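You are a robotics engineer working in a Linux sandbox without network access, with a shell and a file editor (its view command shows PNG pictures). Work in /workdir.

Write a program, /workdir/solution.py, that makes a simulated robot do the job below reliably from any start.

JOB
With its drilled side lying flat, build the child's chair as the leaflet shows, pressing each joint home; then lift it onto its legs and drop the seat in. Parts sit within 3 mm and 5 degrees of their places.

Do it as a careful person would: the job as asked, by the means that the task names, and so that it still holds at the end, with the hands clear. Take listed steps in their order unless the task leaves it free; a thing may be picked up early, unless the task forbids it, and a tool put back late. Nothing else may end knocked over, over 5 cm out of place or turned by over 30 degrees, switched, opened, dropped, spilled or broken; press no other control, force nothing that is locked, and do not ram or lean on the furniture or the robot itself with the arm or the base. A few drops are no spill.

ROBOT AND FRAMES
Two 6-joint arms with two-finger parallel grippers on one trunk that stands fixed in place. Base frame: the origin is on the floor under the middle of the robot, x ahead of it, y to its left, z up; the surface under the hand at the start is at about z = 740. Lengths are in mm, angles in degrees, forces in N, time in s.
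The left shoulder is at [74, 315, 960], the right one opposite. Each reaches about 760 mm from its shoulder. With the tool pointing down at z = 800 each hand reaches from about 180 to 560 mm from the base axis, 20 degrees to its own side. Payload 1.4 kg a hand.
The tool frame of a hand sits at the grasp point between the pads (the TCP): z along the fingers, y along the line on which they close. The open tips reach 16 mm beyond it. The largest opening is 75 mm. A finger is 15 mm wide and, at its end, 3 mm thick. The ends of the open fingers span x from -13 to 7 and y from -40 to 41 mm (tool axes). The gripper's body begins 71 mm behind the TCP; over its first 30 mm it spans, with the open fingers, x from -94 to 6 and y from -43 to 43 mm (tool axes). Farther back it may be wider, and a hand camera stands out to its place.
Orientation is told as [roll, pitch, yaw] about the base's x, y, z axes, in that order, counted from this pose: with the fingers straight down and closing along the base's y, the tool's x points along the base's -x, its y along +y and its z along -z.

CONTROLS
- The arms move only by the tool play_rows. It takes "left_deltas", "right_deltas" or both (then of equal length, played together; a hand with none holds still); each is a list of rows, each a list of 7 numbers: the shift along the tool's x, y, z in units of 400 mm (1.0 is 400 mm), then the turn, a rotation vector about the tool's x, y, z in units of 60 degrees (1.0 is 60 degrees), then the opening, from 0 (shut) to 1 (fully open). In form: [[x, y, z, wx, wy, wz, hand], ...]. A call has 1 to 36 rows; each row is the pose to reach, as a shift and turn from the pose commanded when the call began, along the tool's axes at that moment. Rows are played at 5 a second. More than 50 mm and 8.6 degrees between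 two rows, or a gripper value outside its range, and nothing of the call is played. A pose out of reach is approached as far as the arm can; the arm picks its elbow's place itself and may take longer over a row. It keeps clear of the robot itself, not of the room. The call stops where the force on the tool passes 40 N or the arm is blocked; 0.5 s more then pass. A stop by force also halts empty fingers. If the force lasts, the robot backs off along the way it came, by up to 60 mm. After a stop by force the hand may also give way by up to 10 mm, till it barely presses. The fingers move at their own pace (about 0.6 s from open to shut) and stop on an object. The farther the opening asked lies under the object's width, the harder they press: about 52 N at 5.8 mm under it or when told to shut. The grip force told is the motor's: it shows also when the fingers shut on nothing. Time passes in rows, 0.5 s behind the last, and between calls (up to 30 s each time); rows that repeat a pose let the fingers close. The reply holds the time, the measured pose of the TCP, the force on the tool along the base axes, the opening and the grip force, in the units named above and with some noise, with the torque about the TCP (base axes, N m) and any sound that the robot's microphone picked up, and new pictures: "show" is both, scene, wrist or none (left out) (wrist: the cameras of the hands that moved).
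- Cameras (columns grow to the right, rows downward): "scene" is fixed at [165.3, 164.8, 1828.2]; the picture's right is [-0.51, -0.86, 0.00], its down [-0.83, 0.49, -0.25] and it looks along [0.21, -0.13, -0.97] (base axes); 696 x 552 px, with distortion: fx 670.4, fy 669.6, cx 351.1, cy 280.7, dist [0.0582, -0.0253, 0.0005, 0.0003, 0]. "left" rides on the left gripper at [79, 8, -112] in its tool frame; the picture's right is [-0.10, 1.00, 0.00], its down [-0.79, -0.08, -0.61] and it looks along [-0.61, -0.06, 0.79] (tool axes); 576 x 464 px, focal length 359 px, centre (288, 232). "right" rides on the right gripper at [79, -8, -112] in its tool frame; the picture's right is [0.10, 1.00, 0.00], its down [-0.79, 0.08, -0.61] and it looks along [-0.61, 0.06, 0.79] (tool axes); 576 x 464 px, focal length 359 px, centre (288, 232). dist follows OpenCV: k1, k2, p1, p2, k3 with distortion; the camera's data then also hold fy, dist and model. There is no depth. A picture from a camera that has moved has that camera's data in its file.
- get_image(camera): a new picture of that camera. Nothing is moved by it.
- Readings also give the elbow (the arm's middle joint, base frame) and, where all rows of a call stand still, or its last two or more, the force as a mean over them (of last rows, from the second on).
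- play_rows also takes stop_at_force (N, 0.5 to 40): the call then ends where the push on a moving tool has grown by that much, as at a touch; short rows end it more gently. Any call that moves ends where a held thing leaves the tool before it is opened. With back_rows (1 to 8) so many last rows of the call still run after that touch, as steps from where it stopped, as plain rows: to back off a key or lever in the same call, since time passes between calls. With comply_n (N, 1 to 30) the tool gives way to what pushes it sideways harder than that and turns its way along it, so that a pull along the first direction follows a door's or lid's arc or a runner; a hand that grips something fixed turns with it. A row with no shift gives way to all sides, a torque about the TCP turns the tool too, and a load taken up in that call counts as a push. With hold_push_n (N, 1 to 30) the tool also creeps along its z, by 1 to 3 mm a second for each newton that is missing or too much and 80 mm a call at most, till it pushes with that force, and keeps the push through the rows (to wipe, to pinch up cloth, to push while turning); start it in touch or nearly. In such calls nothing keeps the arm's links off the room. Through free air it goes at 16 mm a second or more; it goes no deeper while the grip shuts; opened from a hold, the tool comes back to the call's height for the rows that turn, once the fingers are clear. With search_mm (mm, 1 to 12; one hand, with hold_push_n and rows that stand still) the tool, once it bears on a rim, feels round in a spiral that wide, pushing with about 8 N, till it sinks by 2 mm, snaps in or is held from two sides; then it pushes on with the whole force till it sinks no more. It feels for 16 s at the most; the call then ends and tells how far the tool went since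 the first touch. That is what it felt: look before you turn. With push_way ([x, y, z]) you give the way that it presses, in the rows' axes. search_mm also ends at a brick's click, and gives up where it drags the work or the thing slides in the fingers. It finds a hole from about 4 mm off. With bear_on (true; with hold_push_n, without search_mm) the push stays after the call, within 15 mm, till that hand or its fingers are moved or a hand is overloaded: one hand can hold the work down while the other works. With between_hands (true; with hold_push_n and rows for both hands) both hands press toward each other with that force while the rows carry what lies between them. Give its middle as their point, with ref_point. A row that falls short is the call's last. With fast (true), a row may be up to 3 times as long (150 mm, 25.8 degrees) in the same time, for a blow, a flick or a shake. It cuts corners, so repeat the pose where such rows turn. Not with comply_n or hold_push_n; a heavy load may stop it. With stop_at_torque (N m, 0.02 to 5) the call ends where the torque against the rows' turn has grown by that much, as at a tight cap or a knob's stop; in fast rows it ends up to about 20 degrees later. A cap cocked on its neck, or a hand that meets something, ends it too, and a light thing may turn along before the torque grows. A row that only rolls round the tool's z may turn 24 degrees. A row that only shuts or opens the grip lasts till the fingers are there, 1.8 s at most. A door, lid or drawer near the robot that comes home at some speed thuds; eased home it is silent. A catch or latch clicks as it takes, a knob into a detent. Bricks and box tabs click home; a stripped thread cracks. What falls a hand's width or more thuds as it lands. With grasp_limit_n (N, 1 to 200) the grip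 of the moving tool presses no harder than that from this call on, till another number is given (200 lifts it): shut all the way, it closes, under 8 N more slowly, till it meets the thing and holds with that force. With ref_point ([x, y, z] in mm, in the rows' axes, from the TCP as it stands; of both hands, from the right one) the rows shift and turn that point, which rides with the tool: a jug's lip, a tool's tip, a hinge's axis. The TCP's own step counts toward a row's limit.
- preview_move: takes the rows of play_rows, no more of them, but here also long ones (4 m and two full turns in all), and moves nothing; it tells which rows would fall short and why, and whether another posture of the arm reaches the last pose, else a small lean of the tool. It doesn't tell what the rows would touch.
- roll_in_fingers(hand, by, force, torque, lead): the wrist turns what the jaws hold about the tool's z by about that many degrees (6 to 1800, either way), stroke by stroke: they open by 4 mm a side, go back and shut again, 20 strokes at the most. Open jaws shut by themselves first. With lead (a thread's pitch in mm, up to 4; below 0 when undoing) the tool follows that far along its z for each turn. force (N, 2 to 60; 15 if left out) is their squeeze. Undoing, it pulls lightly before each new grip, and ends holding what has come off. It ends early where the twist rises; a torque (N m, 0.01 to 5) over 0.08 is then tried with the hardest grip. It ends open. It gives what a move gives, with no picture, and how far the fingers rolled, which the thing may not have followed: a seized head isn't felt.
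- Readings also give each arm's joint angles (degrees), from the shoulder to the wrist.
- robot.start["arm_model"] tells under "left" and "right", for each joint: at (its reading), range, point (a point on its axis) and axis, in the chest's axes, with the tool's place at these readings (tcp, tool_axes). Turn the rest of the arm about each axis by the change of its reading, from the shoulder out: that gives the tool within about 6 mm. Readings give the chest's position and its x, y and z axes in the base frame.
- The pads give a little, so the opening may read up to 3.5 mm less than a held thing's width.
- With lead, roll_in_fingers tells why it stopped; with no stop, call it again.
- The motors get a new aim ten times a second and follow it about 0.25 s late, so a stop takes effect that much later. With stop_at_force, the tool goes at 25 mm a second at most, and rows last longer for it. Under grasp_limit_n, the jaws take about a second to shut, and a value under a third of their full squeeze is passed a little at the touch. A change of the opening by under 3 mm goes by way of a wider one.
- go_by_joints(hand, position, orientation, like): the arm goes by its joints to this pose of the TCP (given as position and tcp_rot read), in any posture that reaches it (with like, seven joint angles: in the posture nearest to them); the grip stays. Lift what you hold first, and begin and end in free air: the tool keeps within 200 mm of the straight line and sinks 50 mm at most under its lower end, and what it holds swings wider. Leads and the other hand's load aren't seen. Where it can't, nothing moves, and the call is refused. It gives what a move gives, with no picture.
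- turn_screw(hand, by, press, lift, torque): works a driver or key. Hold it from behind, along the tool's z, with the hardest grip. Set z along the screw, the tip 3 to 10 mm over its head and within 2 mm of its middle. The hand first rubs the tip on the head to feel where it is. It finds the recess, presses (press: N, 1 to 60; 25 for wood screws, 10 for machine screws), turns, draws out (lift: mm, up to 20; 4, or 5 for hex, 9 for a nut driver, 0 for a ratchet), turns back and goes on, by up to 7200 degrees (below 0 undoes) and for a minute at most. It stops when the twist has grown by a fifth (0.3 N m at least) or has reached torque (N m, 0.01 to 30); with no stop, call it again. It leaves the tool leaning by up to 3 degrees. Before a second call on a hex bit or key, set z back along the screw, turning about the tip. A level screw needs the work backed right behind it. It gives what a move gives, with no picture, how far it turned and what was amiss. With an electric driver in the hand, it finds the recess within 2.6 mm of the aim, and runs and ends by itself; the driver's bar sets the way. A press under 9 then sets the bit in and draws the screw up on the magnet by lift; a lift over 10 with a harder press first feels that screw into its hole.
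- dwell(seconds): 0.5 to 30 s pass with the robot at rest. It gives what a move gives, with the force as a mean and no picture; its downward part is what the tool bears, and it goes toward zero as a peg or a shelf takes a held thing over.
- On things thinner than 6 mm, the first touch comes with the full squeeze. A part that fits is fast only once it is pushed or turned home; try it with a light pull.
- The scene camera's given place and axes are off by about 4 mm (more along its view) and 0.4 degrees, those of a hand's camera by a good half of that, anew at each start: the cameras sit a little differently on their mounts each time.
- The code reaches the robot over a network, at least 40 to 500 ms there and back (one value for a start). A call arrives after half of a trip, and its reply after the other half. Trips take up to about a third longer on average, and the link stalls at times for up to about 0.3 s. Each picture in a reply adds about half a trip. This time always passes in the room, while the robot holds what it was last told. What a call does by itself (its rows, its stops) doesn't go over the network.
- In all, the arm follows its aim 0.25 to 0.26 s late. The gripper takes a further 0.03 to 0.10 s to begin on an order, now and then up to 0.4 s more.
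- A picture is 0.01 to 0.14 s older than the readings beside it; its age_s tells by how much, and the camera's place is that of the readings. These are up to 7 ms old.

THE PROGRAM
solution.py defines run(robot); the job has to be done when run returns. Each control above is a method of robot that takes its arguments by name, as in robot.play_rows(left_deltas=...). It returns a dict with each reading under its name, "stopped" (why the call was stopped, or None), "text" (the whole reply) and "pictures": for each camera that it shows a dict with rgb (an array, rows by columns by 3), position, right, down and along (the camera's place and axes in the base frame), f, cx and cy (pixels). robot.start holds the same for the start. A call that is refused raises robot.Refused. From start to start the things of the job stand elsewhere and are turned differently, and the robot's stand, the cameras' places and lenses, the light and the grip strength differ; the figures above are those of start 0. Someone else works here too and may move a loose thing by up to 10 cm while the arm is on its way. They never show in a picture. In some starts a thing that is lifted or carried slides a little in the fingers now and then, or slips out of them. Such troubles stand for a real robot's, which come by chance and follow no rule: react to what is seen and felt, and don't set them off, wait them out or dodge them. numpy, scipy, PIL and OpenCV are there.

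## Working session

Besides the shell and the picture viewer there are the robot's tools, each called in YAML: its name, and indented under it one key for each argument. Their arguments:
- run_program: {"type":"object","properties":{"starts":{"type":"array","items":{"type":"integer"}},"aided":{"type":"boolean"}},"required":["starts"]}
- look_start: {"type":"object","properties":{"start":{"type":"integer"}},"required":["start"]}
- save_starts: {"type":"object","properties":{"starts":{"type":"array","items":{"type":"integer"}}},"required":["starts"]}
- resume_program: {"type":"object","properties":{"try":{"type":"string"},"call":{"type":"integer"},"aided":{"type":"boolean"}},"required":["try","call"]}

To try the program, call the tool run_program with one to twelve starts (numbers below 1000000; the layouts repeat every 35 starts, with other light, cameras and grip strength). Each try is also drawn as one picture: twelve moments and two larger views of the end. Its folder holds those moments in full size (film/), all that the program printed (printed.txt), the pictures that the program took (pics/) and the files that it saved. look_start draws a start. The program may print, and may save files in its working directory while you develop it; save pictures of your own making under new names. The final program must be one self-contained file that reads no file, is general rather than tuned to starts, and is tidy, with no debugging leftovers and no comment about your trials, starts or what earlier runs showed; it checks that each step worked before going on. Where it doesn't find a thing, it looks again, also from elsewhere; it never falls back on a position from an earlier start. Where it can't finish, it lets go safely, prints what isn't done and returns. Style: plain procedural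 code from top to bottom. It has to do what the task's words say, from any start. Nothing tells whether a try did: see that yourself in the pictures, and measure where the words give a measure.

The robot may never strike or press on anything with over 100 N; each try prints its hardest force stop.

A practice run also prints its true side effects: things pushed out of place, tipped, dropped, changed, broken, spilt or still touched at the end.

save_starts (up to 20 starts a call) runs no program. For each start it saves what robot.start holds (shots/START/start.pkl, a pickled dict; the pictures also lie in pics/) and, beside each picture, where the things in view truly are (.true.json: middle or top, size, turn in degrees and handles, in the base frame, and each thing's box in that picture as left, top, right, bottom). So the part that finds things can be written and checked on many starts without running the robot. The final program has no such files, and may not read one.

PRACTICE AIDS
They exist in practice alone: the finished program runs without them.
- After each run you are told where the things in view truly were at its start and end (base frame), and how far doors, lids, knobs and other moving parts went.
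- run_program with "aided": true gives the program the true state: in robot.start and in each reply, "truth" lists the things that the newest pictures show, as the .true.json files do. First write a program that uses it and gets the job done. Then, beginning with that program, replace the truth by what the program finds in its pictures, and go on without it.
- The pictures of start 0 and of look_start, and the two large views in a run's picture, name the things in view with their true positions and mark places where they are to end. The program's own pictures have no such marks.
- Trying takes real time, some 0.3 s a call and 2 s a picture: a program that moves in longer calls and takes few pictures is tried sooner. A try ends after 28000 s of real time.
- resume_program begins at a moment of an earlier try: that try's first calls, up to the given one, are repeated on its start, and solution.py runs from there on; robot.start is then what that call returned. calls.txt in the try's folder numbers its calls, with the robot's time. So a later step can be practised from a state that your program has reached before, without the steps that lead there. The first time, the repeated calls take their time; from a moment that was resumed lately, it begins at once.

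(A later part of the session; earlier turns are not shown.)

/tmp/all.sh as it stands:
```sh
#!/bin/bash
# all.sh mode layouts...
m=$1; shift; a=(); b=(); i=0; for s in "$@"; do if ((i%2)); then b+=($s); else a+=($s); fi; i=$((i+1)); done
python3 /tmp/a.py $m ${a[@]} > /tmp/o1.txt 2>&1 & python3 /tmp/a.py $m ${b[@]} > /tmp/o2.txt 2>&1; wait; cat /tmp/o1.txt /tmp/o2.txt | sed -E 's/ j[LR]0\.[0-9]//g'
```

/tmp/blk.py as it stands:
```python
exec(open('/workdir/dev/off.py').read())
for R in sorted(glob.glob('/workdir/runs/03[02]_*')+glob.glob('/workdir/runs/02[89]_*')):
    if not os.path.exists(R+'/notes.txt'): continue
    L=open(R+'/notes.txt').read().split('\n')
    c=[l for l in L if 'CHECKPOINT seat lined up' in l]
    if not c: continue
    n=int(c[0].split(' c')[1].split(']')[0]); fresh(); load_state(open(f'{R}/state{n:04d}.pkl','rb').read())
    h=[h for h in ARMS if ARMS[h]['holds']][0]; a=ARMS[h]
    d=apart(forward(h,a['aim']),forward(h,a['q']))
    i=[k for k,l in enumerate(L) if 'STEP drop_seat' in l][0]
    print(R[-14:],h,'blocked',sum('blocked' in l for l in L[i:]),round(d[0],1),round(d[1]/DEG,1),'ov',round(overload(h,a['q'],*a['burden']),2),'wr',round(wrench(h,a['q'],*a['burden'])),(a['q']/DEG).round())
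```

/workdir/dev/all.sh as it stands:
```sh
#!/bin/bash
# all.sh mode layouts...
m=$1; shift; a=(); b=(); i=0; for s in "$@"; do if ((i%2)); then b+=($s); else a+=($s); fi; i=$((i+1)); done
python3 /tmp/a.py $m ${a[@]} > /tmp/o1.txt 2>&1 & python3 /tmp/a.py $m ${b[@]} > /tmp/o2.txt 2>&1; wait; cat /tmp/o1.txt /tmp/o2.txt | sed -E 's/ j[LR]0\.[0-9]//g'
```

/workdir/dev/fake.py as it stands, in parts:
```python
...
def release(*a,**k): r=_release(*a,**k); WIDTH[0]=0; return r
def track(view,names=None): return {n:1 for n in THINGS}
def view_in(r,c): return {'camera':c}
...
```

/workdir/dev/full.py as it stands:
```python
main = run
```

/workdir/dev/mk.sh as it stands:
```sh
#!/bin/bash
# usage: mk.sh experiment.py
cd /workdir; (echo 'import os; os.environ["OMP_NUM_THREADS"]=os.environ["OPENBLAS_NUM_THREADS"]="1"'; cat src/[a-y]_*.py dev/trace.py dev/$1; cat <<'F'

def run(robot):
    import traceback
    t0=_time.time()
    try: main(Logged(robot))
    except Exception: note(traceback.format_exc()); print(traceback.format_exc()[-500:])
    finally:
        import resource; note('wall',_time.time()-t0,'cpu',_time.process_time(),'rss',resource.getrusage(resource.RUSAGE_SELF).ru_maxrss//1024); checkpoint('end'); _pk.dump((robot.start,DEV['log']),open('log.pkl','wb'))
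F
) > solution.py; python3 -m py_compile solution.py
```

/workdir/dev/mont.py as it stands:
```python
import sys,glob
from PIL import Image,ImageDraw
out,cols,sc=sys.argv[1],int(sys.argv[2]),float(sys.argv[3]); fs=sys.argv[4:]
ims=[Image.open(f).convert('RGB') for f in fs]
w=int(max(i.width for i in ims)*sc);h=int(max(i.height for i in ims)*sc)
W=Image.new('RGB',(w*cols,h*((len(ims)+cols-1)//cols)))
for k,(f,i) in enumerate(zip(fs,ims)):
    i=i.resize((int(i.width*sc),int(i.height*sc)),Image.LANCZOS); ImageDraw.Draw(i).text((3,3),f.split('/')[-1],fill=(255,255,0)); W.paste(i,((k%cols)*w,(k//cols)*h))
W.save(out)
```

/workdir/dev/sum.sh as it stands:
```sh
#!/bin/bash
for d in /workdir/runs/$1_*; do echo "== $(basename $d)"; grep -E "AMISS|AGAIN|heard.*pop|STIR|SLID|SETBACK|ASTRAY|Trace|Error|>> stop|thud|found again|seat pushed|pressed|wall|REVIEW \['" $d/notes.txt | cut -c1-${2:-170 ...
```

```bash
cd /workdir && sed -n 1,63p src/e_motion.py; grep -n "MOST_LAG\|^LOW\|^HIGH\|STIFF" src/*.py; grep -n -A12 "^def sag" src/*.py; cat >> /tmp/blk.py <<'F'
F
python3 - <<'F'
import pickle
s,log=pickle.load(open('/workdir/runs/032_start1008/log.pkl','rb'))
for i in (443,446,454,460):
    print(len(log[i][1]['right_deltas']),log[i][2]['text'][-420:].replace('\n',' | '))
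F
```

```text
# ---------------------------------------------------------------- keeping clear

REST = {hand: np.array([60 * s, -25, 85, 70, 0, 0]) * DEG for hand, s in SIDE.items()}
LEVERS = np.array([550, 550, 450, 300, 250, 170])


def placed(shapes):
    """Solids with their poses and bounding boxes, ready for collision tests."""
    pairs = [(T, s) for T, solids in shapes for s in solids]
    corners = [apply(T, s["corners"]) for T, s in pairs]
    return pairs, np.array([c.min(0) for c in corners]).reshape(-1, 3), np.array([c.max(0) for c in corners]).reshape(-1, 3)


def gap_between(these, those, enough):
    """The least distance between two sets of placed solids, if it is under enough."""
    least = enough
    boxes = np.maximum(these[1][:, None] - those[2], those[1] - these[2][:, None]).max(2)
    for i, j in np.argwhere(boxes < enough):
        if boxes[i, j] < least and least > 0:
            (A, a), (B, b) = these[0][i], those[0][j]
            for M, points, planes in ((inv(B) @ A, a["points"], b["planes"]), (inv(A) @ B, b["points"], a["planes"])):
                planes = planes @ M
                least = min(least, (planes[:, :3] @ points.T + planes[:, 3:]).max(0).min())
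    return least


def obstacles(hand, ignore="", parked=False, more=()):
    """All that an arm has to keep clear of, with the other arm as it stands or as it is parked."""
    shapes = [(where(n), THINGS[n]["solids"]) for n in bodies() if not rides_on(n, ignore) and not rides_on(n, hand)]
    other = PARTNER[hand]
    return placed(shapes + list(more) + (arm_shapes(other, REST[other], 0) if parked else present_arm(other)))


def cargo(carrier):
    """What rides on a hand or a part, the part included, in the carrier's frame."""
    back = inv(where(carrier))
    return [(back @ where(n), THINGS[n]["solids"]) for n in bodies() if rides_on(n, carrier)]


def clearance(hand, q, around, enough, load=(), opening=None):
    """How far the arm at these readings, with its load, stays from the obstacles and the table.
    The fingers and the load may come nearer than the rest, so they count as farther off."""
    wrist, tcp = ((T[:3, 3] - shoulder(hand)) @ rot(2, q[0]) for T in chain(hand, q)[5:])
    if leeway(q) < 0 or wrist[0] < 60 or np.linalg.norm(tcp) < 180:
        return -1.0
    shapes = arm_shapes(hand, true_joints(hand, q), ARMS[hand]["gap"] if opening is None else opening)
    carried = [(shapes[0][0] @ T, solids) for T, solids in load]
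    least = gap_between(placed(carried), placed(shapes[1:4]), enough) if carried else enough
    if q[2] > 115 * DEG:
        least = gap_between(placed(shapes[:1]), placed(shapes[3:4]), least)
    for mine, grace in ((placed(shapes[:4]), 0), (placed(shapes[4:] + carried), 7)):
        least = grace + gap_between(mine, around, min(least - grace, mine[1][:, 2].min() - TABLE))
        if least <= grace:
            return -1.0
    return least


def sag(hand, q, point, weight):
    """How far the soft joints give under a weight at a point of the tool's frame."""
    frames = chain(hand, q)
    return torques(frames, apply(frames[6], point), -UP * weight) / STIFFNESS


src/b_arm.py:6:LOW = np.array([-148, -88, 22, -88, -88, -118]) * DEG
src/b_arm.py:7:HIGH = np.array([148, 118, 175, 88, 88, 118]) * DEG
src/b_arm.py:8:STIFFNESS = np.array([80, 80, 80, 10, 10, 10]) * 1000.0
src/b_arm.py:10:MOST_LAG = np.array([70, 14.5 * DEG])
src/e_motion.py:61:    return torques(frames, apply(frames[6], point), -UP * weight) / STIFFNESS
src/e_motion.py:68:    return (apart(forward(hand, q), forward(hand, q - sag(hand, q, point, weight))) / MOST_LAG).max()
src/e_motion.py:58:def sag(hand, q, point, weight):
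src/e_motion.py-59-    """How far the soft joints give under a weight at a point of the tool's frame."""
src/e_motion.py-60-    frames = chain(hand, q)
src/e_motion.py-61-    return torques(frames, apply(frames[6], point), -UP * weight) / STIFFNESS
src/e_motion.py-62-
src/e_motion.py-63-
src/e_motion.py-64-def overload(hand, q, point, weight):
src/e_motion.py-65-    """Over 1 where a weight holds the tool so far below its aim that no call may end there."""
src/e_motion.py-66-    if weight < 4:
src/e_motion.py-67-        return 0
src/e_motion.py-68-    return (apart(forward(hand, q), forward(hand, q - sag(hand, q, point, weight))) / MOST_LAG).max()
src/e_motion.py-69-
src/e_motion.py-70-
13 ] | right_finger_gap: 8.7 | right_grip_force: 52.8 | right_joint angles: [70.7, 68.9, 0.0, 55.0, -37.4, 155.0, 93.1] | right_elbow: [148.0, -49.1, 1055.0] | right joints allow a turn about the tool's z of: [20.0, -80.0] | chest position: [-0.0, 0.3, 960.1] | chest axes: [[1.0, 0.0, 0.0], [0.0, 1.0, 0.0], [0.0, 0.0, 1.0]] | stops so far: 1 | stopped in row 13 (right hand): the arm was blocked; the commanded pose is now the measured one
7 1] | right_finger_gap: 8.7 | right_grip_force: 53.3 | right_joint angles: [70.8, 68.7, 0.0, 55.2, -36.8, 154.8, 93.8] | right_elbow: [147.9, -49.1, 1056.0] | right joints allow a turn about the tool's z of: [20.0, -80.0] | chest position: [-0.0, 0.3, 960.1] | chest axes: [[1.0, 0.0, 0.0], [0.0, 1.0, 0.0], [0.0, 0.0, 1.0]] | stops so far: 2 | stopped in row 7 (right hand): the arm was blocked; the commanded pose is now the measured one
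10  | right_finger_gap: 8.7 | right_grip_force: 53.0 | right_joint angles: [69.0, 64.4, 0.0, 64.1, -41.3, 152.6, 94.3] | right_elbow: [151.9, -59.2, 1074.0] | right joints allow a turn about the tool's z of: [20.0, -100.0] | chest position: [-0.0, 0.3, 960.1] | chest axes: [[1.0, 0.0, 0.0], [0.0, 1.0, 0.0], [0.0, 0.0, 1.0]] | stops so far: 3 | stopped in row 10 (right hand): the arm was blocked; the commanded pose is now the measured one
7 ht_finger_gap: 8.7 | right_grip_force: 52.5 | right_joint angles: [68.2, 76.5, 0.0, 40.1, -28.1, 157.3, 93.7] | right_elbow: [163.1, -43.0, 1021.9] | right joints allow a turn about the tool's z of: [20.0, -50.0] | chest position: [0.1, 0.3, 960.1] | chest axes: [[1.0, 0.0, -0.0001], [0.0, 1.0, 0.0], [0.0001, 0.0, 1.0]] | stops so far: 4 | stopped in row 7 (right hand): the arm was blocked; the commanded pose is now the measured one
```

```bash
cd /workdir && sed -i 's/^def track(view,names=None): return {n:1 for n in THINGS}/&\ndef shows_ends(view,name): return True/' dev/fake.py && timeout 560 /tmp/all.sh all 4 14 | tail -8 | cut -c1-220; dev/mk.sh full.py
```

```text
   plan joint right 0.18633231299858238 25.0
   plan joint right 0.1836981794043488 14.999999999999998
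   plan joint right 0.18633231299858238 25.0
   plan joint right 0.28362490066776613 25.0
   plan joint right 0.5353981633974483 45.0
    x right 0.6623502768404044 [-0.  0. -1.] [-28. -34. 238.] [ 25.  61.  72. -48. -68.  92.] [ 17.  13.  80.  80. -14. 104.]
   plan lower right 0.6623502768404044 17 [-0.  0. -1.] [-28. -34. 238.] [ 25.  66.  71. -52. -68.  92.] [ 17.  13.  89.  71. -14. 104.]
   plan seat right 0.9540996703564082 17 [ 1.  0. -0.] [-103.  -35.   -4.] [-36.  38. 123. -24. -47.  64.] [ 69.  37.  94. -15.  54. 125.] [ 73.  36.  95. -12.  57. 128.]
```

run_program:
  starts: [2031,2033,3010,3025,3101,3102,3103,3104,3105,3106]
  aided: true

```text
start 2031: the program ran to its end; ended at 1657 s after 532 calls; force stops 0; side effects: none; picture: runs/036_start2031/film.png
truly, at the start (base frame, mm): left side frame middle [400.0, -78.0, 749.0], turned -91.0 degrees; chair dowel middle [449.0, 278.0, 765.0], turned -90.0 degrees; chair dowel middle [449.0, 246.0, 765.0], turned -90.0 degrees; chair dowel middle [449.0, 214.0, 765.0], turned -90.0 degrees; chair dowel middle [449.0, 182.0, 765.0], turned -90.0 degrees; chair dowel middle [494.0, 278.0, 765.0], turned -90.0 degrees; chair dowel middle [494.0, 246.0, 765.0], turned -90.0 degrees; chair dowel middle [494.0, 214.0, 765.0], turned -90.0 degrees; chair dowel middle [494.0, 182.0, 765.0], turned -90.0 degrees; chair dowel middle [539.0, 278.0, 765.0], turned -90.0 degrees; chair dowel middle [539.0, 246.0, 765.0], turned -90.0 degrees; chair dowel middle [539.0, 214.0, 765.0], turned -90.0 degrees; chair dowel middle [539.0, 182.0, 765.0], turned -90.0 degrees; drop-in seat middle [575.0, -380.0, 797.0], turned -90.0 degrees; pine seat rail middle [335.0, -237.0, 758.0],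 turned -96.0 degrees; pine seat rail middle [310.0, -303.0, 758.0], turned -85.0 degrees
truly, at the end (base frame, mm): left side frame middle [463.0, 344.0, 940.0], turned -4.0 degrees; drop-in seat middle [452.0, 226.0, 928.0], turned -94.0 degrees; pine seat rail middle [358.0, 233.0, 912.0], turned -4.0 degrees; thin stretcher middle [358.0, 233.0, 825.0], turned 176.0 degrees; thin stretcher middle [549.0, 218.0, 825.0], turned 176.0 degrees; wide back rail middle [550.0, 218.0, 1025.0], turned 176.0 degrees; wide back rail middle [550.0, 218.0, 1108.0], turned 176.0 degrees; right side frame middle [445.0, 107.0, 940.0], turned -4.0 degrees
Setback: too little of rail 5 is in sight.
The chair stands, with its seat in.

start 2033: the program ran to its end; ended at 1576 s after 476 calls; force stops 0; side effects: none; picture: runs/036_start2033/film.png
truly, at the start (base frame, mm): left side frame middle [510.0, -42.0, 749.0], turned -95.0 degrees; chair dowel middle [549.0, 328.0, 765.0], turned -90.0 degrees; chair dowel middle [549.0, 296.0, 765.0], turned -90.0 degrees; chair dowel middle [549.0, 264.0, 765.0], turned -90.0 degrees; chair dowel middle [549.0, 232.0, 765.0], turned -90.0 degrees; chair dowel middle [594.0, 328.0, 765.0], turned -90.0 degrees; chair dowel middle [594.0, 296.0, 765.0], turned -90.0 degrees; chair dowel middle [594.0, 264.0, 765.0], turned -90.0 degrees; chair dowel middle [594.0, 232.0, 765.0], turned -90.0 degrees; chair dowel middle [639.0, 328.0, 765.0], turned -90.0 degrees; chair dowel middle [639.0, 296.0, 765.0], turned -90.0 degrees; chair dowel middle [639.0, 264.0, 765.0], turned -90.0 degrees; chair dowel middle [639.0, 232.0, 765.0], turned -90.0 degrees; drop-in seat middle [675.0, -330.0, 797.0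], turned -90.0 degrees; pine seat rail middle [414.0, -204.0, 758.0], turned -90.0 degrees; pine seat rail middle [418.0, -255.0, 758.0], turned -93.0 degrees
truly, at the end (base frame, mm): left side frame middle [610.0, 390.0, 940.0], turned -13.0 degrees; drop-in seat middle [580.0, 275.0, 928.0], turned -103.0 degrees; thin stretcher middle [489.0, 297.0, 825.0], turned 167.0 degrees; wide back rail middle [677.0, 252.0, 1108.0], turned 167.0 degrees; wide back rail middle [676.0, 252.0, 1025.0], turned 167.0 degrees; right side frame middle [555.0, 159.0, 940.0], turned -13.0 degrees
The chair stands, with its seat in.

start 3010: the program ran to its end; ended at 1884 s after 526 calls; force stops 0; side effects: none; picture: runs/036_start3010/film.png
truly, at the start (base frame, mm): left side frame middle [422.0, 3.0, 749.0], turned -87.0 degrees; chair dowel middle [449.0, 378.0, 765.0], turned -90.0 degrees; chair dowel middle [449.0, 346.0, 765.0], turned -90.0 degrees; chair dowel middle [449.0, 314.0, 765.0], turned -90.0 degrees; chair dowel middle [449.0, 282.0, 765.0], turned -90.0 degrees; chair dowel middle [494.0, 378.0, 765.0], turned -90.0 degrees; chair dowel middle [494.0, 346.0, 765.0], turned -90.0 degrees; chair dowel middle [494.0, 314.0, 765.0], turned -90.0 degrees; chair dowel middle [494.0, 282.0, 765.0], turned -90.0 degrees; chair dowel middle [539.0, 378.0, 765.0], turned -90.0 degrees; chair dowel middle [539.0, 346.0, 765.0], turned -90.0 degrees; chair dowel middle [539.0, 314.0, 765.0], turned -90.0 degrees; chair dowel middle [539.0, 282.0, 765.0], turned -90.0 degrees; drop-in seat middle [575.0, -280.0, 797.0], turned -90.0 degrees; pine seat rail middle [303.0, -159.0, 758.0], turned -93.0 degrees; pine seat rail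 middle [302.0, -206.0, 758.0], turned -87.0 degrees
truly, at the end (base frame, mm): left side frame middle [438.0, 443.0, 940.0], turned 18.0 degrees; drop-in seat middle [472.0, 330.0, 928.0], turned -72.0 degrees; pine seat rail middle [383.0, 300.0, 912.0], turned -162.0 degrees; thin stretcher middle [383.0, 300.0, 825.0], turned -162.0 degrees; thin stretcher middle [566.0, 359.0, 825.0], turned -162.0 degrees; wide back rail middle [566.0, 359.0, 1025.0], turned -162.0 degrees; wide back rail middle [566.0, 359.0, 1108.0], turned -162.0 degrees; right side frame middle [511.0, 216.0, 940.0], turned 18.0 degrees
The chair stands, with its seat in.

start 3025: the program ran to its end; ended at 1907 s after 568 calls; force stops 0; side effects: none; picture: runs/036_start3025/film.png
truly, at the start (base frame, mm): left side frame middle [519.0, -75.0, 749.0], turned -89.0 degrees; chair dowel middle [549.0, 278.0, 765.0], turned -90.0 degrees; chair dowel middle [549.0, 246.0, 765.0], turned -90.0 degrees; chair dowel middle [549.0, 214.0, 765.0], turned -90.0 degrees; chair dowel middle [549.0, 182.0, 765.0], turned -90.0 degrees; chair dowel middle [594.0, 278.0, 765.0], turned -90.0 degrees; chair dowel middle [594.0, 246.0, 765.0], turned -90.0 degrees; chair dowel middle [594.0, 214.0, 765.0], turned -90.0 degrees; chair dowel middle [594.0, 182.0, 765.0], turned -90.0 degrees; chair dowel middle [639.0, 278.0, 765.0], turned -90.0 degrees; chair dowel middle [639.0, 246.0, 765.0], turned -90.0 degrees; chair dowel middle [639.0, 214.0, 765.0], turned -90.0 degrees; chair dowel middle [639.0, 182.0, 765.0], turned -90.0 degrees; drop-in seat middle [675.0, -380.0, 797.0], turned -90.0 degrees; pine seat rail middle [424.0, -239.0, 758.0], turned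 -98.0 degrees; pine seat rail middle [434.0, -307.0, 758.0], turned -96.0 degrees
truly, at the end (base frame, mm): left side frame middle [507.0, 350.0, 940.0], turned -6.0 degrees; drop-in seat middle [492.0, 232.0, 928.0], turned -96.0 degrees; thin stretcher middle [589.0, 221.0, 825.0], turned 174.0 degrees; thin stretcher middle [398.0, 242.0, 825.0], turned 174.0 degrees; wide back rail middle [590.0, 221.0, 1108.0], turned 174.0 degrees; wide back rail middle [590.0, 221.0, 1025.0], turned 174.0 degrees; right side frame middle [481.0, 113.0, 940.0], turned -6.0 degrees
Setback: rail 1 is not where it was.
Setback: too little of rail 5 is in sight.
The chair stands, with its seat in.

start 3101: the program ran to its end; ended at 1695 s after 520 calls; force stops 0; side effects: none; picture: runs/036_start3101/film.png
truly, at the start (base frame, mm): left side frame middle [405.0, 70.0, 749.0], turned -89.0 degrees; chair dowel middle [449.0, 428.0, 765.0], turned -90.0 degrees; chair dowel middle [449.0, 396.0, 765.0], turned -90.0 degrees; chair dowel middle [449.0, 364.0, 765.0], turned -90.0 degrees; chair dowel middle [449.0, 332.0, 765.0], turned -90.0 degrees; chair dowel middle [494.0, 428.0, 765.0], turned -90.0 degrees; chair dowel middle [494.0, 396.0, 765.0], turned -90.0 degrees; chair dowel middle [494.0, 364.0, 765.0], turned -90.0 degrees; chair dowel middle [494.0, 332.0, 765.0], turned -90.0 degrees; chair dowel middle [539.0, 428.0, 765.0], turned -90.0 degrees; chair dowel middle [539.0, 396.0, 765.0], turned -90.0 degrees; chair dowel middle [539.0, 364.0, 765.0], turned -90.0 degrees; chair dowel middle [539.0, 332.0, 765.0], turned -90.0 degrees; drop-in seat middle [575.0, -230.0, 797.0], turned -90.0 degrees; pine seat rail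 middle [313.0, -76.0, 758.0], turned -90.0 degrees; pine seat rail middle [276.0, -145.0, 758.0], turned -91.0 degrees
truly, at the end (base frame, mm): left side frame middle [521.0, 490.0, 940.0], turned -14.0 degrees; drop-in seat middle [490.0, 375.0, 928.0], turned -103.0 degrees; pine seat rail middle [400.0, 397.0, 912.0], turned 166.0 degrees; thin stretcher middle [400.0, 397.0, 825.0], turned 166.0 degrees; wide back rail middle [586.0, 352.0, 1108.0], turned 166.0 degrees; wide back rail middle [586.0, 352.0, 1025.0], turned 166.0 degrees; right side frame middle [465.0, 259.0, 940.0], turned -14.0 degrees
Setback: too little of rail 5 is in sight.
The chair stands, with its seat in.

start 3102: the program ran to its end; ended at 1540 s after 483 calls; force stops 0; side effects: none; picture: runs/036_start3102/film.png
truly, at the start (base frame, mm): left side frame middle [422.0, -29.0, 749.0], turned -93.0 degrees; chair dowel middle [449.0, 328.0, 765.0], turned -90.0 degrees; chair dowel middle [449.0, 296.0, 765.0], turned -90.0 degrees; chair dowel middle [449.0, 264.0, 765.0], turned -90.0 degrees; chair dowel middle [449.0, 232.0, 765.0], turned -90.0 degrees; chair dowel middle [494.0, 328.0, 765.0], turned -90.0 degrees; chair dowel middle [494.0, 296.0, 765.0], turned -90.0 degrees; chair dowel middle [494.0, 264.0, 765.0], turned -90.0 degrees; chair dowel middle [494.0, 232.0, 765.0], turned -90.0 degrees; chair dowel middle [539.0, 328.0, 765.0], turned -90.0 degrees; chair dowel middle [539.0, 296.0, 765.0], turned -90.0 degrees; chair dowel middle [539.0, 264.0, 765.0], turned -90.0 degrees; chair dowel middle [539.0, 232.0, 765.0], turned -90.0 degrees; drop-in seat middle [575.0, -330.0, 797.0], turned -90.0 degrees; pine seat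 rail middle [333.0, -197.0, 758.0], turned -89.0 degrees; pine seat rail middle [311.0, -259.0, 758.0], turned -93.0 degrees
truly, at the end (base frame, mm): left side frame middle [530.0, 381.0, 940.0], turned -24.0 degrees; drop-in seat middle [479.0, 274.0, 928.0], turned -114.0 degrees; pine seat rail middle [394.0, 312.0, 912.0], turned 156.0 degrees; pine seat rail middle [569.0, 233.0, 912.0], turned 156.0 degrees; thin stretcher middle [394.0, 312.0, 825.0], turned 156.0 degrees; wide back rail middle [569.0, 233.0, 1108.0], turned 156.0 degrees; wide back rail middle [569.0, 233.0, 1025.0], turned 156.0 degrees; right side frame middle [433.0, 164.0, 940.0], turned -24.0 degrees
The chair stands, with its seat in.

start 3103: the program ran to its end; ended at 1648 s after 528 calls; force stops 0; side effects: none; picture: runs/036_start3103/film.png
truly, at the start (base frame, mm): left side frame middle [477.0, -28.0, 749.0], turned -85.0 degrees; chair dowel middle [549.0, 328.0, 765.0], turned -90.0 degrees; chair dowel middle [549.0, 296.0, 765.0], turned -90.0 degrees; chair dowel middle [549.0, 264.0, 765.0], turned -90.0 degrees; chair dowel middle [549.0, 232.0, 765.0], turned -90.0 degrees; chair dowel middle [594.0, 328.0, 765.0], turned -90.0 degrees; chair dowel middle [594.0, 296.0, 765.0], turned -90.0 degrees; chair dowel middle [594.0, 264.0, 765.0], turned -90.0 degrees; chair dowel middle [594.0, 232.0, 765.0], turned -90.0 degrees; chair dowel middle [639.0, 328.0, 765.0], turned -90.0 degrees; chair dowel middle [639.0, 296.0, 765.0], turned -90.0 degrees; chair dowel middle [639.0, 264.0, 765.0], turned -90.0 degrees; chair dowel middle [639.0, 232.0, 765.0], turned -90.0 degrees; drop-in seat middle [675.0, -330.0, 797.0],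 turned -90.0 degrees; pine seat rail middle [399.0, -182.0, 758.0], turned -89.0 degrees; pine seat rail middle [434.0, -236.0, 758.0], turned -86.0 degrees
truly, at the end (base frame, mm): left side frame middle [628.0, 389.0, 940.0], turned -15.0 degrees; drop-in seat middle [595.0, 275.0, 928.0], turned -105.0 degrees; thin stretcher middle [504.0, 300.0, 825.0], turned 165.0 degrees; wide back rail middle [690.0, 249.0, 1108.0], turned 165.0 degrees; wide back rail middle [690.0, 249.0, 1025.0], turned 165.0 degrees; right side frame middle [566.0, 159.0, 940.0], turned -15.0 degrees
Setback: too little of rail 5 is in sight.
The chair stands, with its seat in.

start 3104: the program ran to its end; ended at 1700 s after 527 calls; force stops 0; side effects: none; picture: runs/036_start3104/film.png
truly, at the start (base frame, mm): left side frame middle [373.0, -1.0, 749.0], turned 94.0 degrees; chair dowel middle [449.0, 378.0, 765.0], turned -90.0 degrees; chair dowel middle [449.0, 346.0, 765.0], turned -90.0 degrees; chair dowel middle [449.0, 314.0, 765.0], turned -90.0 degrees; chair dowel middle [449.0, 282.0, 765.0], turned -90.0 degrees; chair dowel middle [494.0, 378.0, 765.0], turned -90.0 degrees; chair dowel middle [494.0, 346.0, 765.0], turned -90.0 degrees; chair dowel middle [494.0, 314.0, 765.0], turned -90.0 degrees; chair dowel middle [494.0, 282.0, 765.0], turned -90.0 degrees; chair dowel middle [539.0, 378.0, 765.0], turned -90.0 degrees; chair dowel middle [539.0, 346.0, 765.0], turned -90.0 degrees; chair dowel middle [539.0, 314.0, 765.0], turned -90.0 degrees; chair dowel middle [539.0, 282.0, 765.0], turned -90.0 degrees; drop-in seat middle [575.0, -280.0, 797.0], turned -90.0 degrees; pine seat rail middle [315.0, -164.0, 758.0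], turned -93.0 degrees; pine seat rail middle [288.0, -209.0, 758.0], turned -93.0 degrees
truly, at the end (base frame, mm): left side frame middle [464.0, 171.0, 941.0], turned 4.0 degrees; drop-in seat middle [470.0, 51.0, 928.0], turned -86.0 degrees; pine seat rail middle [568.0, 59.0, 912.0], turned 4.0 degrees; pine seat rail middle [376.0, 45.0, 913.0], turned 4.0 degrees; thin stretcher middle [376.0, 45.0, 826.0], turned -176.0 degrees; thin stretcher middle [567.0, 59.0, 825.0], turned 4.0 degrees; wide back rail middle [568.0, 59.0, 1025.0], turned -176.0 degrees; wide back rail middle [569.0, 59.0, 1108.0], turned -176.0 degrees; right side frame middle [481.0, -67.0, 940.0], turned 4.0 degrees
The chair stands, with its seat in.

start 3105: the program ran to its end; ended at 1719 s after 500 calls; force stops 0; side effects: none; picture: runs/036_start3105/film.png
truly, at the start (base frame, mm): left side frame middle [449.0, -52.0, 749.0], turned -94.0 degrees; chair dowel middle [499.0, 328.0, 765.0], turned -90.0 degrees; chair dowel middle [499.0, 296.0, 765.0], turned -90.0 degrees; chair dowel middle [499.0, 264.0, 765.0], turned -90.0 degrees; chair dowel middle [499.0, 232.0, 765.0], turned -90.0 degrees; chair dowel middle [544.0, 328.0, 765.0], turned -90.0 degrees; chair dowel middle [544.0, 296.0, 765.0], turned -90.0 degrees; chair dowel middle [544.0, 264.0, 765.0], turned -90.0 degrees; chair dowel middle [544.0, 232.0, 765.0], turned -90.0 degrees; chair dowel middle [589.0, 328.0, 765.0], turned -90.0 degrees; chair dowel middle [589.0, 296.0, 765.0], turned -90.0 degrees; chair dowel middle [589.0, 264.0, 765.0], turned -90.0 degrees; chair dowel middle [589.0, 232.0, 765.0], turned -90.0 degrees; drop-in seat middle [625.0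, -330.0, 797.0], turned -90.0 degrees; pine seat rail middle [354.0, -201.0, 758.0], turned -90.0 degrees; pine seat rail middle [331.0, -246.0, 758.0], turned -87.0 degrees
truly, at the end (base frame, mm): left side frame middle [580.0, 394.0, 940.0], turned -22.0 degrees; drop-in seat middle [532.0, 285.0, 928.0], turned -112.0 degrees; wide back rail middle [624.0, 248.0, 1108.0], turned 158.0 degrees; wide back rail middle [624.0, 248.0, 1025.0], turned 158.0 degrees; right side frame middle [490.0, 174.0, 940.0], turned -22.0 degrees
Setback: too little of rail 5 is in sight.
The chair stands, with its seat in.

start 3106: the program ran to its end; ended at 1830 s after 541 calls; force stops 0; side effects: none; picture: runs/036_start3106/film.png
truly, at the start (base frame, mm): left side frame middle [483.0, -32.0, 749.0], turned -89.0 degrees; chair dowel middle [499.0, 328.0, 765.0], turned -90.0 degrees; chair dowel middle [499.0, 296.0, 765.0], turned -90.0 degrees; chair dowel middle [499.0, 264.0, 765.0], turned -90.0 degrees; chair dowel middle [499.0, 232.0, 765.0], turned -90.0 degrees; chair dowel middle [544.0, 328.0, 765.0], turned -90.0 degrees; chair dowel middle [544.0, 296.0, 765.0], turned -90.0 degrees; chair dowel middle [544.0, 264.0, 765.0], turned -90.0 degrees; chair dowel middle [544.0, 232.0, 765.0], turned -90.0 degrees; chair dowel middle [589.0, 328.0, 765.0], turned -90.0 degrees; chair dowel middle [589.0, 296.0, 765.0], turned -90.0 degrees; chair dowel middle [589.0, 264.0, 765.0], turned -90.0 degrees; chair dowel middle [589.0, 232.0, 765.0], turned -90.0 degrees; drop-in seat middle [625.0, -330.0, 797.0], turned -90.0 degrees; pine seat rail middle [373.0, -179.0, 758.0], turned -87.0 degrees; pine seat rail middle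 [383.0, -256.0, 758.0], turned -87.0 degrees
truly, at the end (base frame, mm): left side frame middle [579.0, 403.0, 940.0], turned -15.0 degrees; drop-in seat middle [545.0, 288.0, 928.0], turned -105.0 degrees; pine seat rail middle [455.0, 312.0, 912.0], turned 165.0 degrees; thin stretcher middle [455.0, 312.0, 825.0], turned 165.0 degrees; wide back rail middle [641.0, 263.0, 1025.0], turned 165.0 degrees; wide back rail middle [641.0, 263.0, 1108.0], turned 165.0 degrees; right side frame middle [517.0, 173.0, 940.0], turned -15.0 degrees
Setback: rail 0 is not where it was.
Setback: upper has slipped out of the fingers.
The chair stands, with its seat in.
```

```bash
cd /workdir; dev/sum.sh 036 190; for r in 2031 3025 3101 3103 3105; do echo == $r; grep -B9 "too little of rail 5" runs/036_start$r/notes.txt | cut -c1-150 | grep -v ease; done
```

```text
== 036_start2031
[155s c37] STIR
[763s c240] SETBACK fit_rail (5,) too little of rail 5 is in sight
[766s c241] REVIEW ['rail 5']
[778s c245] found again rail 5 True [ 309.33 -556.69  763.88] [ 309.89 -555.93  763.97] |rail 5 T[315, -557, 764] y-50 t90 d[-5.1  1.1 -0. ]
[1065s c341] STIR
[1121s c358] STIR
[1459s c481] pressed [-0.18  0.02  0.42 -0.07 -0.    0.09]
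[1651s c531] seat pushed 1.0 [-0.12  0.24 -0.04  0.03  0.13 -0.01] |seat T[452, 226, 928] y-94 t0 d[-8.2  2.6 11.1] |lower T[463, 344, 940] y-4 t90 d[-8.5  2.9  0.1]
[1657s c532] wall 2120.93 cpu 264.96 rss 376
== 036_start2033
[1015s c309] STIR
[1362s c423] pressed [-0.16 -0.17  0.51  0.03  0.01  0.15]
[1506s c448]    >> stopped in row 12 (right hand): the arm was blocked; the commanded pose is now the measured one
[1514s c452]    >> stopped in row 10 (right hand): the arm was blocked; the commanded pose is now the measured one
[1571s c475] seat pushed 1.0 [-0.41 -0.34 -0.16  0.1   0.09  0.25] |seat T[580, 275, 928] y-103 t0 d[-2.1  0.9 10.9] |lower T[610, 390, 940] y-13 t90 d[-2.1  1.4  0.1]
[1576s c476] wall 1866.33 cpu 188.5 rss 305
== 036_start3010
[143s c28] STIR
[1388s c400] STIR
[1579s c462] pressed [-0.21 -0.03  0.44 -0.05 -0.06  0.11]
[1879s c525] seat pushed 0.95 [ 0.13  0.62 -0.01  0.23 -0.03  0.03] |seat T[472, 330, 928] y-72 t0 d[ 0.  -5.5 11. ] |lower T[438, 443, 940] y18 t90 d[-0.7 -5.3  0. ]
[1884s c526] wall 2245.64 cpu 280.93 rss 375
== 036_start3025
[233s c61] STIR
[491s c148] REVIEW ['rail 4']
[514s c153] found again rail 4 True [ 406.25 -531.13  763.85] [ 405.25 -531.12  763.41] |-
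[580s c170] SETBACK fit_rail (1,) rail 1 is not where it was
[584s c171] REVIEW ['lower']
[605s c175] found again lower True [424.35 -72.66 749.07] [424.63 -72.15 748.99] |lower T[419, -76, 749] y-90 t0 d[ 5.6  3.8 -0. ]
[887s c262] SETBACK fit_rail (5,) too little of rail 5 is in sight
[890s c263] REVIEW ['rail 5']
[905s c267] found again rail 5 False [ 355.59 -380.21  763.91] [ 211.   -350.34  749.  ] |-
[919s c269] found again rail 5 True [ 355.59 -380.21  763.91] [ 361.53 -381.66  760.08] |rail 5 T[350, -383, 764] y172 t90 d[11.5  1.3 -3.9]
[1268s c383] AMISS 0.44
[1330s c403] STIR
[1384s c420] STIR
[1634s c508] pressed [-0.37  0.1   0.66 -0.02 -0.05  0.13]
[1903s c567] seat pushed 0.95 [-0.45 -0.52 -0.12  0.14  0.15  0.19] |seat T[492, 232, 928] y-96 t0 d[ 4.2  3.8 11.1] |lower T[507, 350, 940] y-6 t90 d[4.5 4.3 0.2]
[1907s c568] wall 2271.32 cpu 275.56 rss 307
== 036_start3101
[136s c30] AGAIN dowel 0
[152s c37] STIR
[768s c228] SETBACK fit_rail (5,) too little of rail 5 is in sight
[771s c229] REVIEW ['rail 5']
[784s c233] found again rail 5 True [ 290.83 -303.42  764.01] [ 290.58 -303.68  764.  ] |rail 5 T[288, -304, 764] y-93 t90 d[2.6 0.3 0. ]
[1470s c465] pressed [-0.28 -0.14  0.47  0.01 -0.07 -0.05]
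[1691s c519] seat pushed 0.94 [-0.86  0.89 -0.99  0.04 -0.22  0.27] |seat T[490, 375, 928] y-103 t0 d[ 3.6  2.  10.2] |lower T[521, 490, 940] y-14 t90 d[3.2 1.1 0.1]
[1695s c520] wall 2168.54 cpu 242.67 rss 305
== 036_start3102
[154s c36] STIR
[1017s c322] STIR
[1330s c432] pressed [-0.13 -0.16  0.53  0.06 -0.07 -0.  ]
[1536s c482] seat pushed 0.98 [-0.7   0.41 -0.49  0.06 -0.08  0.25] |seat T[479, 274, 928] y-114 t0 d[-3.9 -2.9 10.5] |lower T[530, 381, 940] y-24 t90 d[-3.7 -2.9 -0. ]
[1540s c483] wall 1945.4 cpu 182.9 rss 306
== 036_start3103
[142s c32] STIR
[511s c165] REVIEW ['rail 4']
[534s c170] found again rail 4 True [ 405.38 -480.65  763.91] [ 405.14 -481.06  763.63] |-
[743s c235] SETBACK fit_rail (5,) too little of rail 5 is in sight
[746s c236] REVIEW ['rail 5']
[760s c240] found again rail 5 True [ 433.3  -407.97  763.91] [ 433.29 -407.73  764.  ] |rail 5 T[435, -406, 764] y-93 t90 d[-1.7 -1.7  0. ]
[1062s c341] STIR
[1119s c359] STIR
[1443s c474] pressed [-0.39 -0.1   0.31 -0.02 -0.05  0.05]
[1642s c527] seat pushed 0.97 [-0.14  0.31 -0.43  0.02 -0.03  0.09] |seat T[595, 275, 928] y-105 t0 d[ 0.5 -1.7 10.8] |lower T[628, 389, 940] y-15 t90 d[ 1.  -1.8  0.1]
[1648s c528] wall 2072.78 cpu 200.69 rss 306
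== 036_start3104
[156s c31] STIR
[634s c195] REVIEW ['rail 5']
[657s c200] found again rail 5 True [ 321.89 -425.81  763.96] [ 321.33 -426.95  764.  ] |-
[1035s c323] STIR
[1421s c460] pressed [-0.29  0.02  0.82  0.01 -0.03  0.24]
[1694s c526] seat pushed 0.94 [-0.4  -1.69 -0.4   0.11 -0.18  0.08] |seat T[470, 51, 928] y-86 t0 d[ 0.2  5.7 10.8] |lower T[464, 171, 941] y4 t90 d[-0.7  6.2 -0.9]
[1700s c527] wall 2111.89 cpu 238.79 rss 307
== 036_start3105
[180s c42] STIR
[756s c215] SETBACK fit_rail (5,) too little of rail 5 is in sight
[760s c216] REVIEW ['rail 5']
[773s c220] found again rail 5 False [ 356.62 -397.55  763.98] [ 357.67 -398.83  764.  ] |rail 5 T[356, -401, 764] y-88 t90 d[1.7 2.2 0. ]
[787s c222] found again rail 5 True [ 356.62 -397.55  763.98] [ 355.84 -397.57  763.7 ] |rail 5 T[356, -401, 764] y-88 t90 d[-0.2  3.4 -0.3]
[953s c272] NOT SLID rail 4
[1149s c334] STIR
[1490s c446] pressed [-0.17 -0.15  0.39  0.08 -0.1  -0.05]
[1619s c469]    >> stopped in row 36 (right hand): the arm was blocked; the commanded pose is now the measured one
[1714s c499] seat pushed 0.97 [-0.65 -0.02 -0.82 -0.12 -0.16  0.38] |seat T[532, 285, 928] y-112 t0 d[ 1.4  3.8 10.3] |lower T[580, 394, 940] y-22 t90 d[1.1 3.9 0. ]
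[1719s c500] wall 2115.41 cpu 206.26 rss 305
== 036_start3106
[154s c33] STIR
[213s c52] STIR
[408s c117] SETBACK fit_rail (0,) rail 0 is not where it was
[411s c119] REVIEW ['rail 0']
[430s c123] found again rail 0 True [ 377.56 -184.36  758.04] [ 377.48 -184.21  758.  ] |rail 0 T[373, -179, 758] y-87 t90 d[ 4.5 -5.2  0. ]
[1423s c426]    >> stopped in row 10 (left hand): the held thing left the tool; the commanded pose is now the measured one
[1423s c426] SETBACK fit_upper () upper has slipped out of the fingers
[1445s c431] found again upper True [472.24 210.04 794.55] [464.46 213.18 748.99] |upper T[461, 217, 749] y-88 t0 d[ 3.5 -3.8 -0. ]
[1598s c483] pressed [-0.18 -0.16  0.4  -0.01 -0.06 -0.18]
[1826s c540] seat pushed 0.98 [-0.59 -0.47 -0.76 -0.04 -0.26  0.35] |seat T[545, 288, 928] y-105 t0 d[ 4.8 -4.1 10.2] |lower T[579, 403, 940] y-15 t90 d[ 4.3 -4.4 -0.1]
[1830s c541] wall 2131.72 cpu 220.28 rss 307
== 2031
[747s c234] down [-1.03  0.82 -0.39  0.11  0.04  0.18] |rail 5 T[315, -557, 765] y-50 t90 d[-4.9  0.4 -0.1]
[750s c236]   view 146 right 4 
[750s c236] plan rail 5 right 1.41 17 [ 0.91  0.   -0.42] [ 0.  0. 30.] [  9.  23. 119. -29. -19.  -9.] [-69.  44. 104.  38. -23.  70.]
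[760s c238]   view 147 right 2 
[763s c239]   view 148 right 2 
[763s c239] doubt right [0.33 0.3  0.43]
[763s c240]   view 149 scene 5 
[763s c240] doubt scene [0.33 0.3  0.43]
[763s c240] SETBACK fit_rail (5,) too little of rail 5 is in sight
== 3025
[876s c259]   view 136 right 2 
[876s c259] plan rail 5 right 1.47 17 [ 0.97  0.   -0.26] [0. 0. 0.] [  7.  36. 119. -48. -23.  -5.] [ -0.  31. 125.  27.  14. -81.]
[884s c260]   view 137 right 1 
[887s c261]   view 138 right 1 
[887s c261] doubt right [0.73 5.11 0.36]
[887s c262]   view 139 scene 15 rail 4:0.66 rail 5:0.59
[887s c262] doubt scene [0.16 0.8  0.36]
[887s c262] ends 15 0.27
[887s c262] SETBACK fit_rail (5,) too little of rail 5 is in sight
== 3101
[750s c225] STEP fit_rail (5,)
[750s c225] plan rail 5 right 0.4 17 [1. 0. 0.] [0. 0. 0.] [ 24.  21. 137.  22.   2. -83.] [  0.  22. 134.  23.   2.   1.]
[766s c226]   view 119 right 5 
[768s c227]   view 120 right 5 
[768s c227] doubt right [0.58 0.12 0.31]
[768s c228]   view 121 scene 17 rail 4:0.56 rail 5:0.48 rail 3:0.59
[768s c228] doubt scene [0.58 0.12 0.31]
[768s c228] ends 23 0.26
[768s c228] SETBACK fit_rail (5,) too little of rail 5 is in sight
== 3103
[728s c232] CHECKPOINT fit_rail
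[728s c232] STEP fit_rail (5,)
[728s c232] plan rail 5 right 0.42 17 [1. 0. 0.] [0. 0. 0.] [  5.  34. 113.  32.   1. -93.] [-14.  48.  88.  44.   1. -10.]
[741s c233]   view 128 right 3 
[743s c234]   view 129 right 2 
[743s c234] doubt right [0.69 0.13 0.33]
[743s c235]   view 130 scene 17 
[743s c235] doubt scene [0.69 0.13 0.33]
[743s c235] SETBACK fit_rail (5,) too little of rail 5 is in sight
== 3105
[740s c212] CHECKPOINT fit_rail
[740s c212] STEP fit_rail (5,)
[740s c212] plan rail 5 right 0.41 17 [1. 0. 0.] [0. 0. 0.] [  7.  26. 128.  23.  -2. -89.] [-18.  33. 115.  29.  -1. -19.]
[753s c213]   view 112 right 4 
[756s c214]   view 113 right 4 
[756s c214] doubt right [0.66 0.1  0.3 ]
[756s c215]   view 114 scene 16 rail 2:0.26
[756s c215] doubt scene [0.66 0.1  0.3 ]
[756s c215] SETBACK fit_rail (5,) too little of rail 5 is in sight
```

```bash
cd /workdir && grep -E "view .*(rail [0-9]|lower|upper|seat|tray):0\.(0|1[0-4])" runs/036_*/notes.txt | cut -c1-170; grep -B6 "rail 1 is not where" runs/036_start3025/notes.txt | cut -c1-150;  grep -B6 "rail 0 is not where" runs/036_start3106/notes.txt | cut -c1-150; grep -h " ends " runs/036_*/notes.txt | awk '{print $4":"$5}' | tr '\n' ' '; python3 dev/mont.py v/m.png 3 0.6 runs/036_start3101/v119* runs/036_start3101/v120* runs/036_start3101/v121* runs/036_start2031/v147* runs/036_start2031/v148* runs/036_start3025/v137* runs/036_start3025/v139* runs/036_start3103/v128* runs/036_start3103/v129*
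```

```text
runs/036_start2031/notes.txt:[40s c8]   view 1 scene 3 lower:0.13
runs/036_start2031/notes.txt:[40s c8]   view 3 right 3 lower:0.06
runs/036_start2031/notes.txt:[40s c8]   view 5 right 3 lower:0.02
runs/036_start2031/notes.txt:[40s c8]   view 6 right 3 lower:0.11
runs/036_start2031/notes.txt:[40s c8]   view 8 right 2 lower:0.06
runs/036_start2031/notes.txt:[40s c8]   view 11 right 2 lower:0.09
runs/036_start3025/notes.txt:[409s c121]   view 68 right 10 lower:0.69 rail 4:0.00 rail 5:0.50 rail 3:0.64 dowel 0:0.57
runs/036_start3025/notes.txt:[413s c123]   view 70 scene 20 rail 4:0.00
runs/036_start3025/notes.txt:[596s c174]   view 96 right 10 seat:0.50 rail 1:0.00 dowel 0:0.39
runs/036_start3025/notes.txt:[605s c175]   view 97 right 10 rail 1:0.04 dowel 1:0.52
runs/036_start3103/notes.txt:[488s c155]   view 92 right 10 rail 4:0.00
runs/036_start3103/notes.txt:[491s c156]   view 93 right 9 rail 4:0.07
runs/036_start3104/notes.txt:[549s c165]   view 93 right 7 rail 4:0.64 rail 5:0.00 rail 3:0.59
runs/036_start3104/notes.txt:[551s c166]   view 94 right 7 rail 4:0.69 rail 5:0.00 rail 3:0.61
runs/036_start3104/notes.txt:[558s c169]   view 95 right 7 rail 5:0.00 rail 2:1.00 rail 3:0.59
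runs/036_start3104/notes.txt:[564s c170]   view 96 right 3 rail 5:0.00 rail 2:1.00
runs/036_start3104/notes.txt:[572s c174]   view 97 right 3 rail 5:0.00
runs/036_start3104/notes.txt:[581s c175]   view 98 right 2 rail 5:0.13
runs/036_start3104/notes.txt:[590s c179]   view 100 right 2 rail 5:0.14 rail 2:1.00
runs/036_start3105/notes.txt:[1714s c499]   view 245 scene 6 rail 4:0.13
[558s c166]   view 92 right 9 
[558s c166] left {'snap': False, 'pop': False} [  1.98 -14.92   0.09   7.07  -5.27  87.15] |rail 1 T[398, -179, 869] y179 t5 d[ 1.  -4.6 -0.8] |lower 
[558s c166] plan rail 1 right 0.73 17 [ 0.34  0.   -0.94] [  0.   0. 102.] [  9.  15.  90.  71. -29. -76.] [21. 11. 95. 57.  6. 21.]
[577s c169]   view 93 right 12 rail 0:0.57
[580s c170] ease right [-0.44  0.44  0.67] [ 0.    0.03 -0.18  0.29  0.02 -0.25] bias [ 0.07 -0.04 -0.02 -0.03  0.16  0.06] F [-4.5  0.7 -2.4]
[580s c170]   view 94 right 12 rail 0:0.68 rail 1:0.49
[580s c170] SETBACK fit_rail (1,) rail 1 is not where it was
[405s c116] ease left [ 2.63 -0.8   3.12] [ 0.21  0.23 -1.15  0.7  -0.05  0.14] bias [-0.07 -0.11  0.34 -0.21  0.03 -0.08] F [ 1.7 -7.9 -0.5]
[405s c116]   view 69 left 5 
[405s c116] doubt left [0.27 0.14 0.38]
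[405s c116] ends 13 1.0
[408s c117]    >> left hand out of reach, approached as far as the arm can: row 6 (row 6: the arm would meet the robot's body; short by 3.0 mm and 1.0
[408s c117] ease left [-1.74 -0.    8.64] [-0.27 -1.06  0.05  0.89  0.08 -0.24] bias [-0.07 -0.11  0.34 -0.21  0.03 -0.08] F [ 0.2 -0.9  0.4]
[408s c117] SETBACK fit_rail (0,) rail 0 is not where it was
11:1.0 11:1.0 9:1.0 46:1.0 9:1.0 13:1.0 21:1.0 39:0.95 19:1.0 8:1.0 7:1.0 8:1.0 13:1.0 8:1.0 8:1.0 8:1.0 9:1.0 15:1.0 9:1.0 13:1.0 9:1.0 27:1.0 19:0.63 38:1.0 22:1.0 18:1.0 9:1.0 9:1.0 8:1.0 39:1.0 15:0.93 15:0.27 13:0.54 8:1.0 10:1.0 13:1.0 10:1.0 26:1.0 13:1.0 11:1.0 23:0.26 23:0.26 17:0.94 17:1.0 13:1.0 4:1.0 12:1.0 8:1.0 9:1.0 13:1.0 10:1.0 8:1.0 9:1.0 15:1.0 13:1.0 22:1.0 10:1.0 13:1.0 39:1.0 4:1.0 37:1.0 24:1.0 24:1.0 9:1.0 13:1.0 11:1.0 22:1.0 20:0.95 22:1.0 13:0.92 10:1.0 9:1.0 9:1.0 13:1.0 9:1.0 11:0.91 9:1.0 13:1.0 13:1.0 9:1.0 9:1.0 13:1.0 9:1.0 21:0.9 14:1.0 25:1.0 14:1.0 
```

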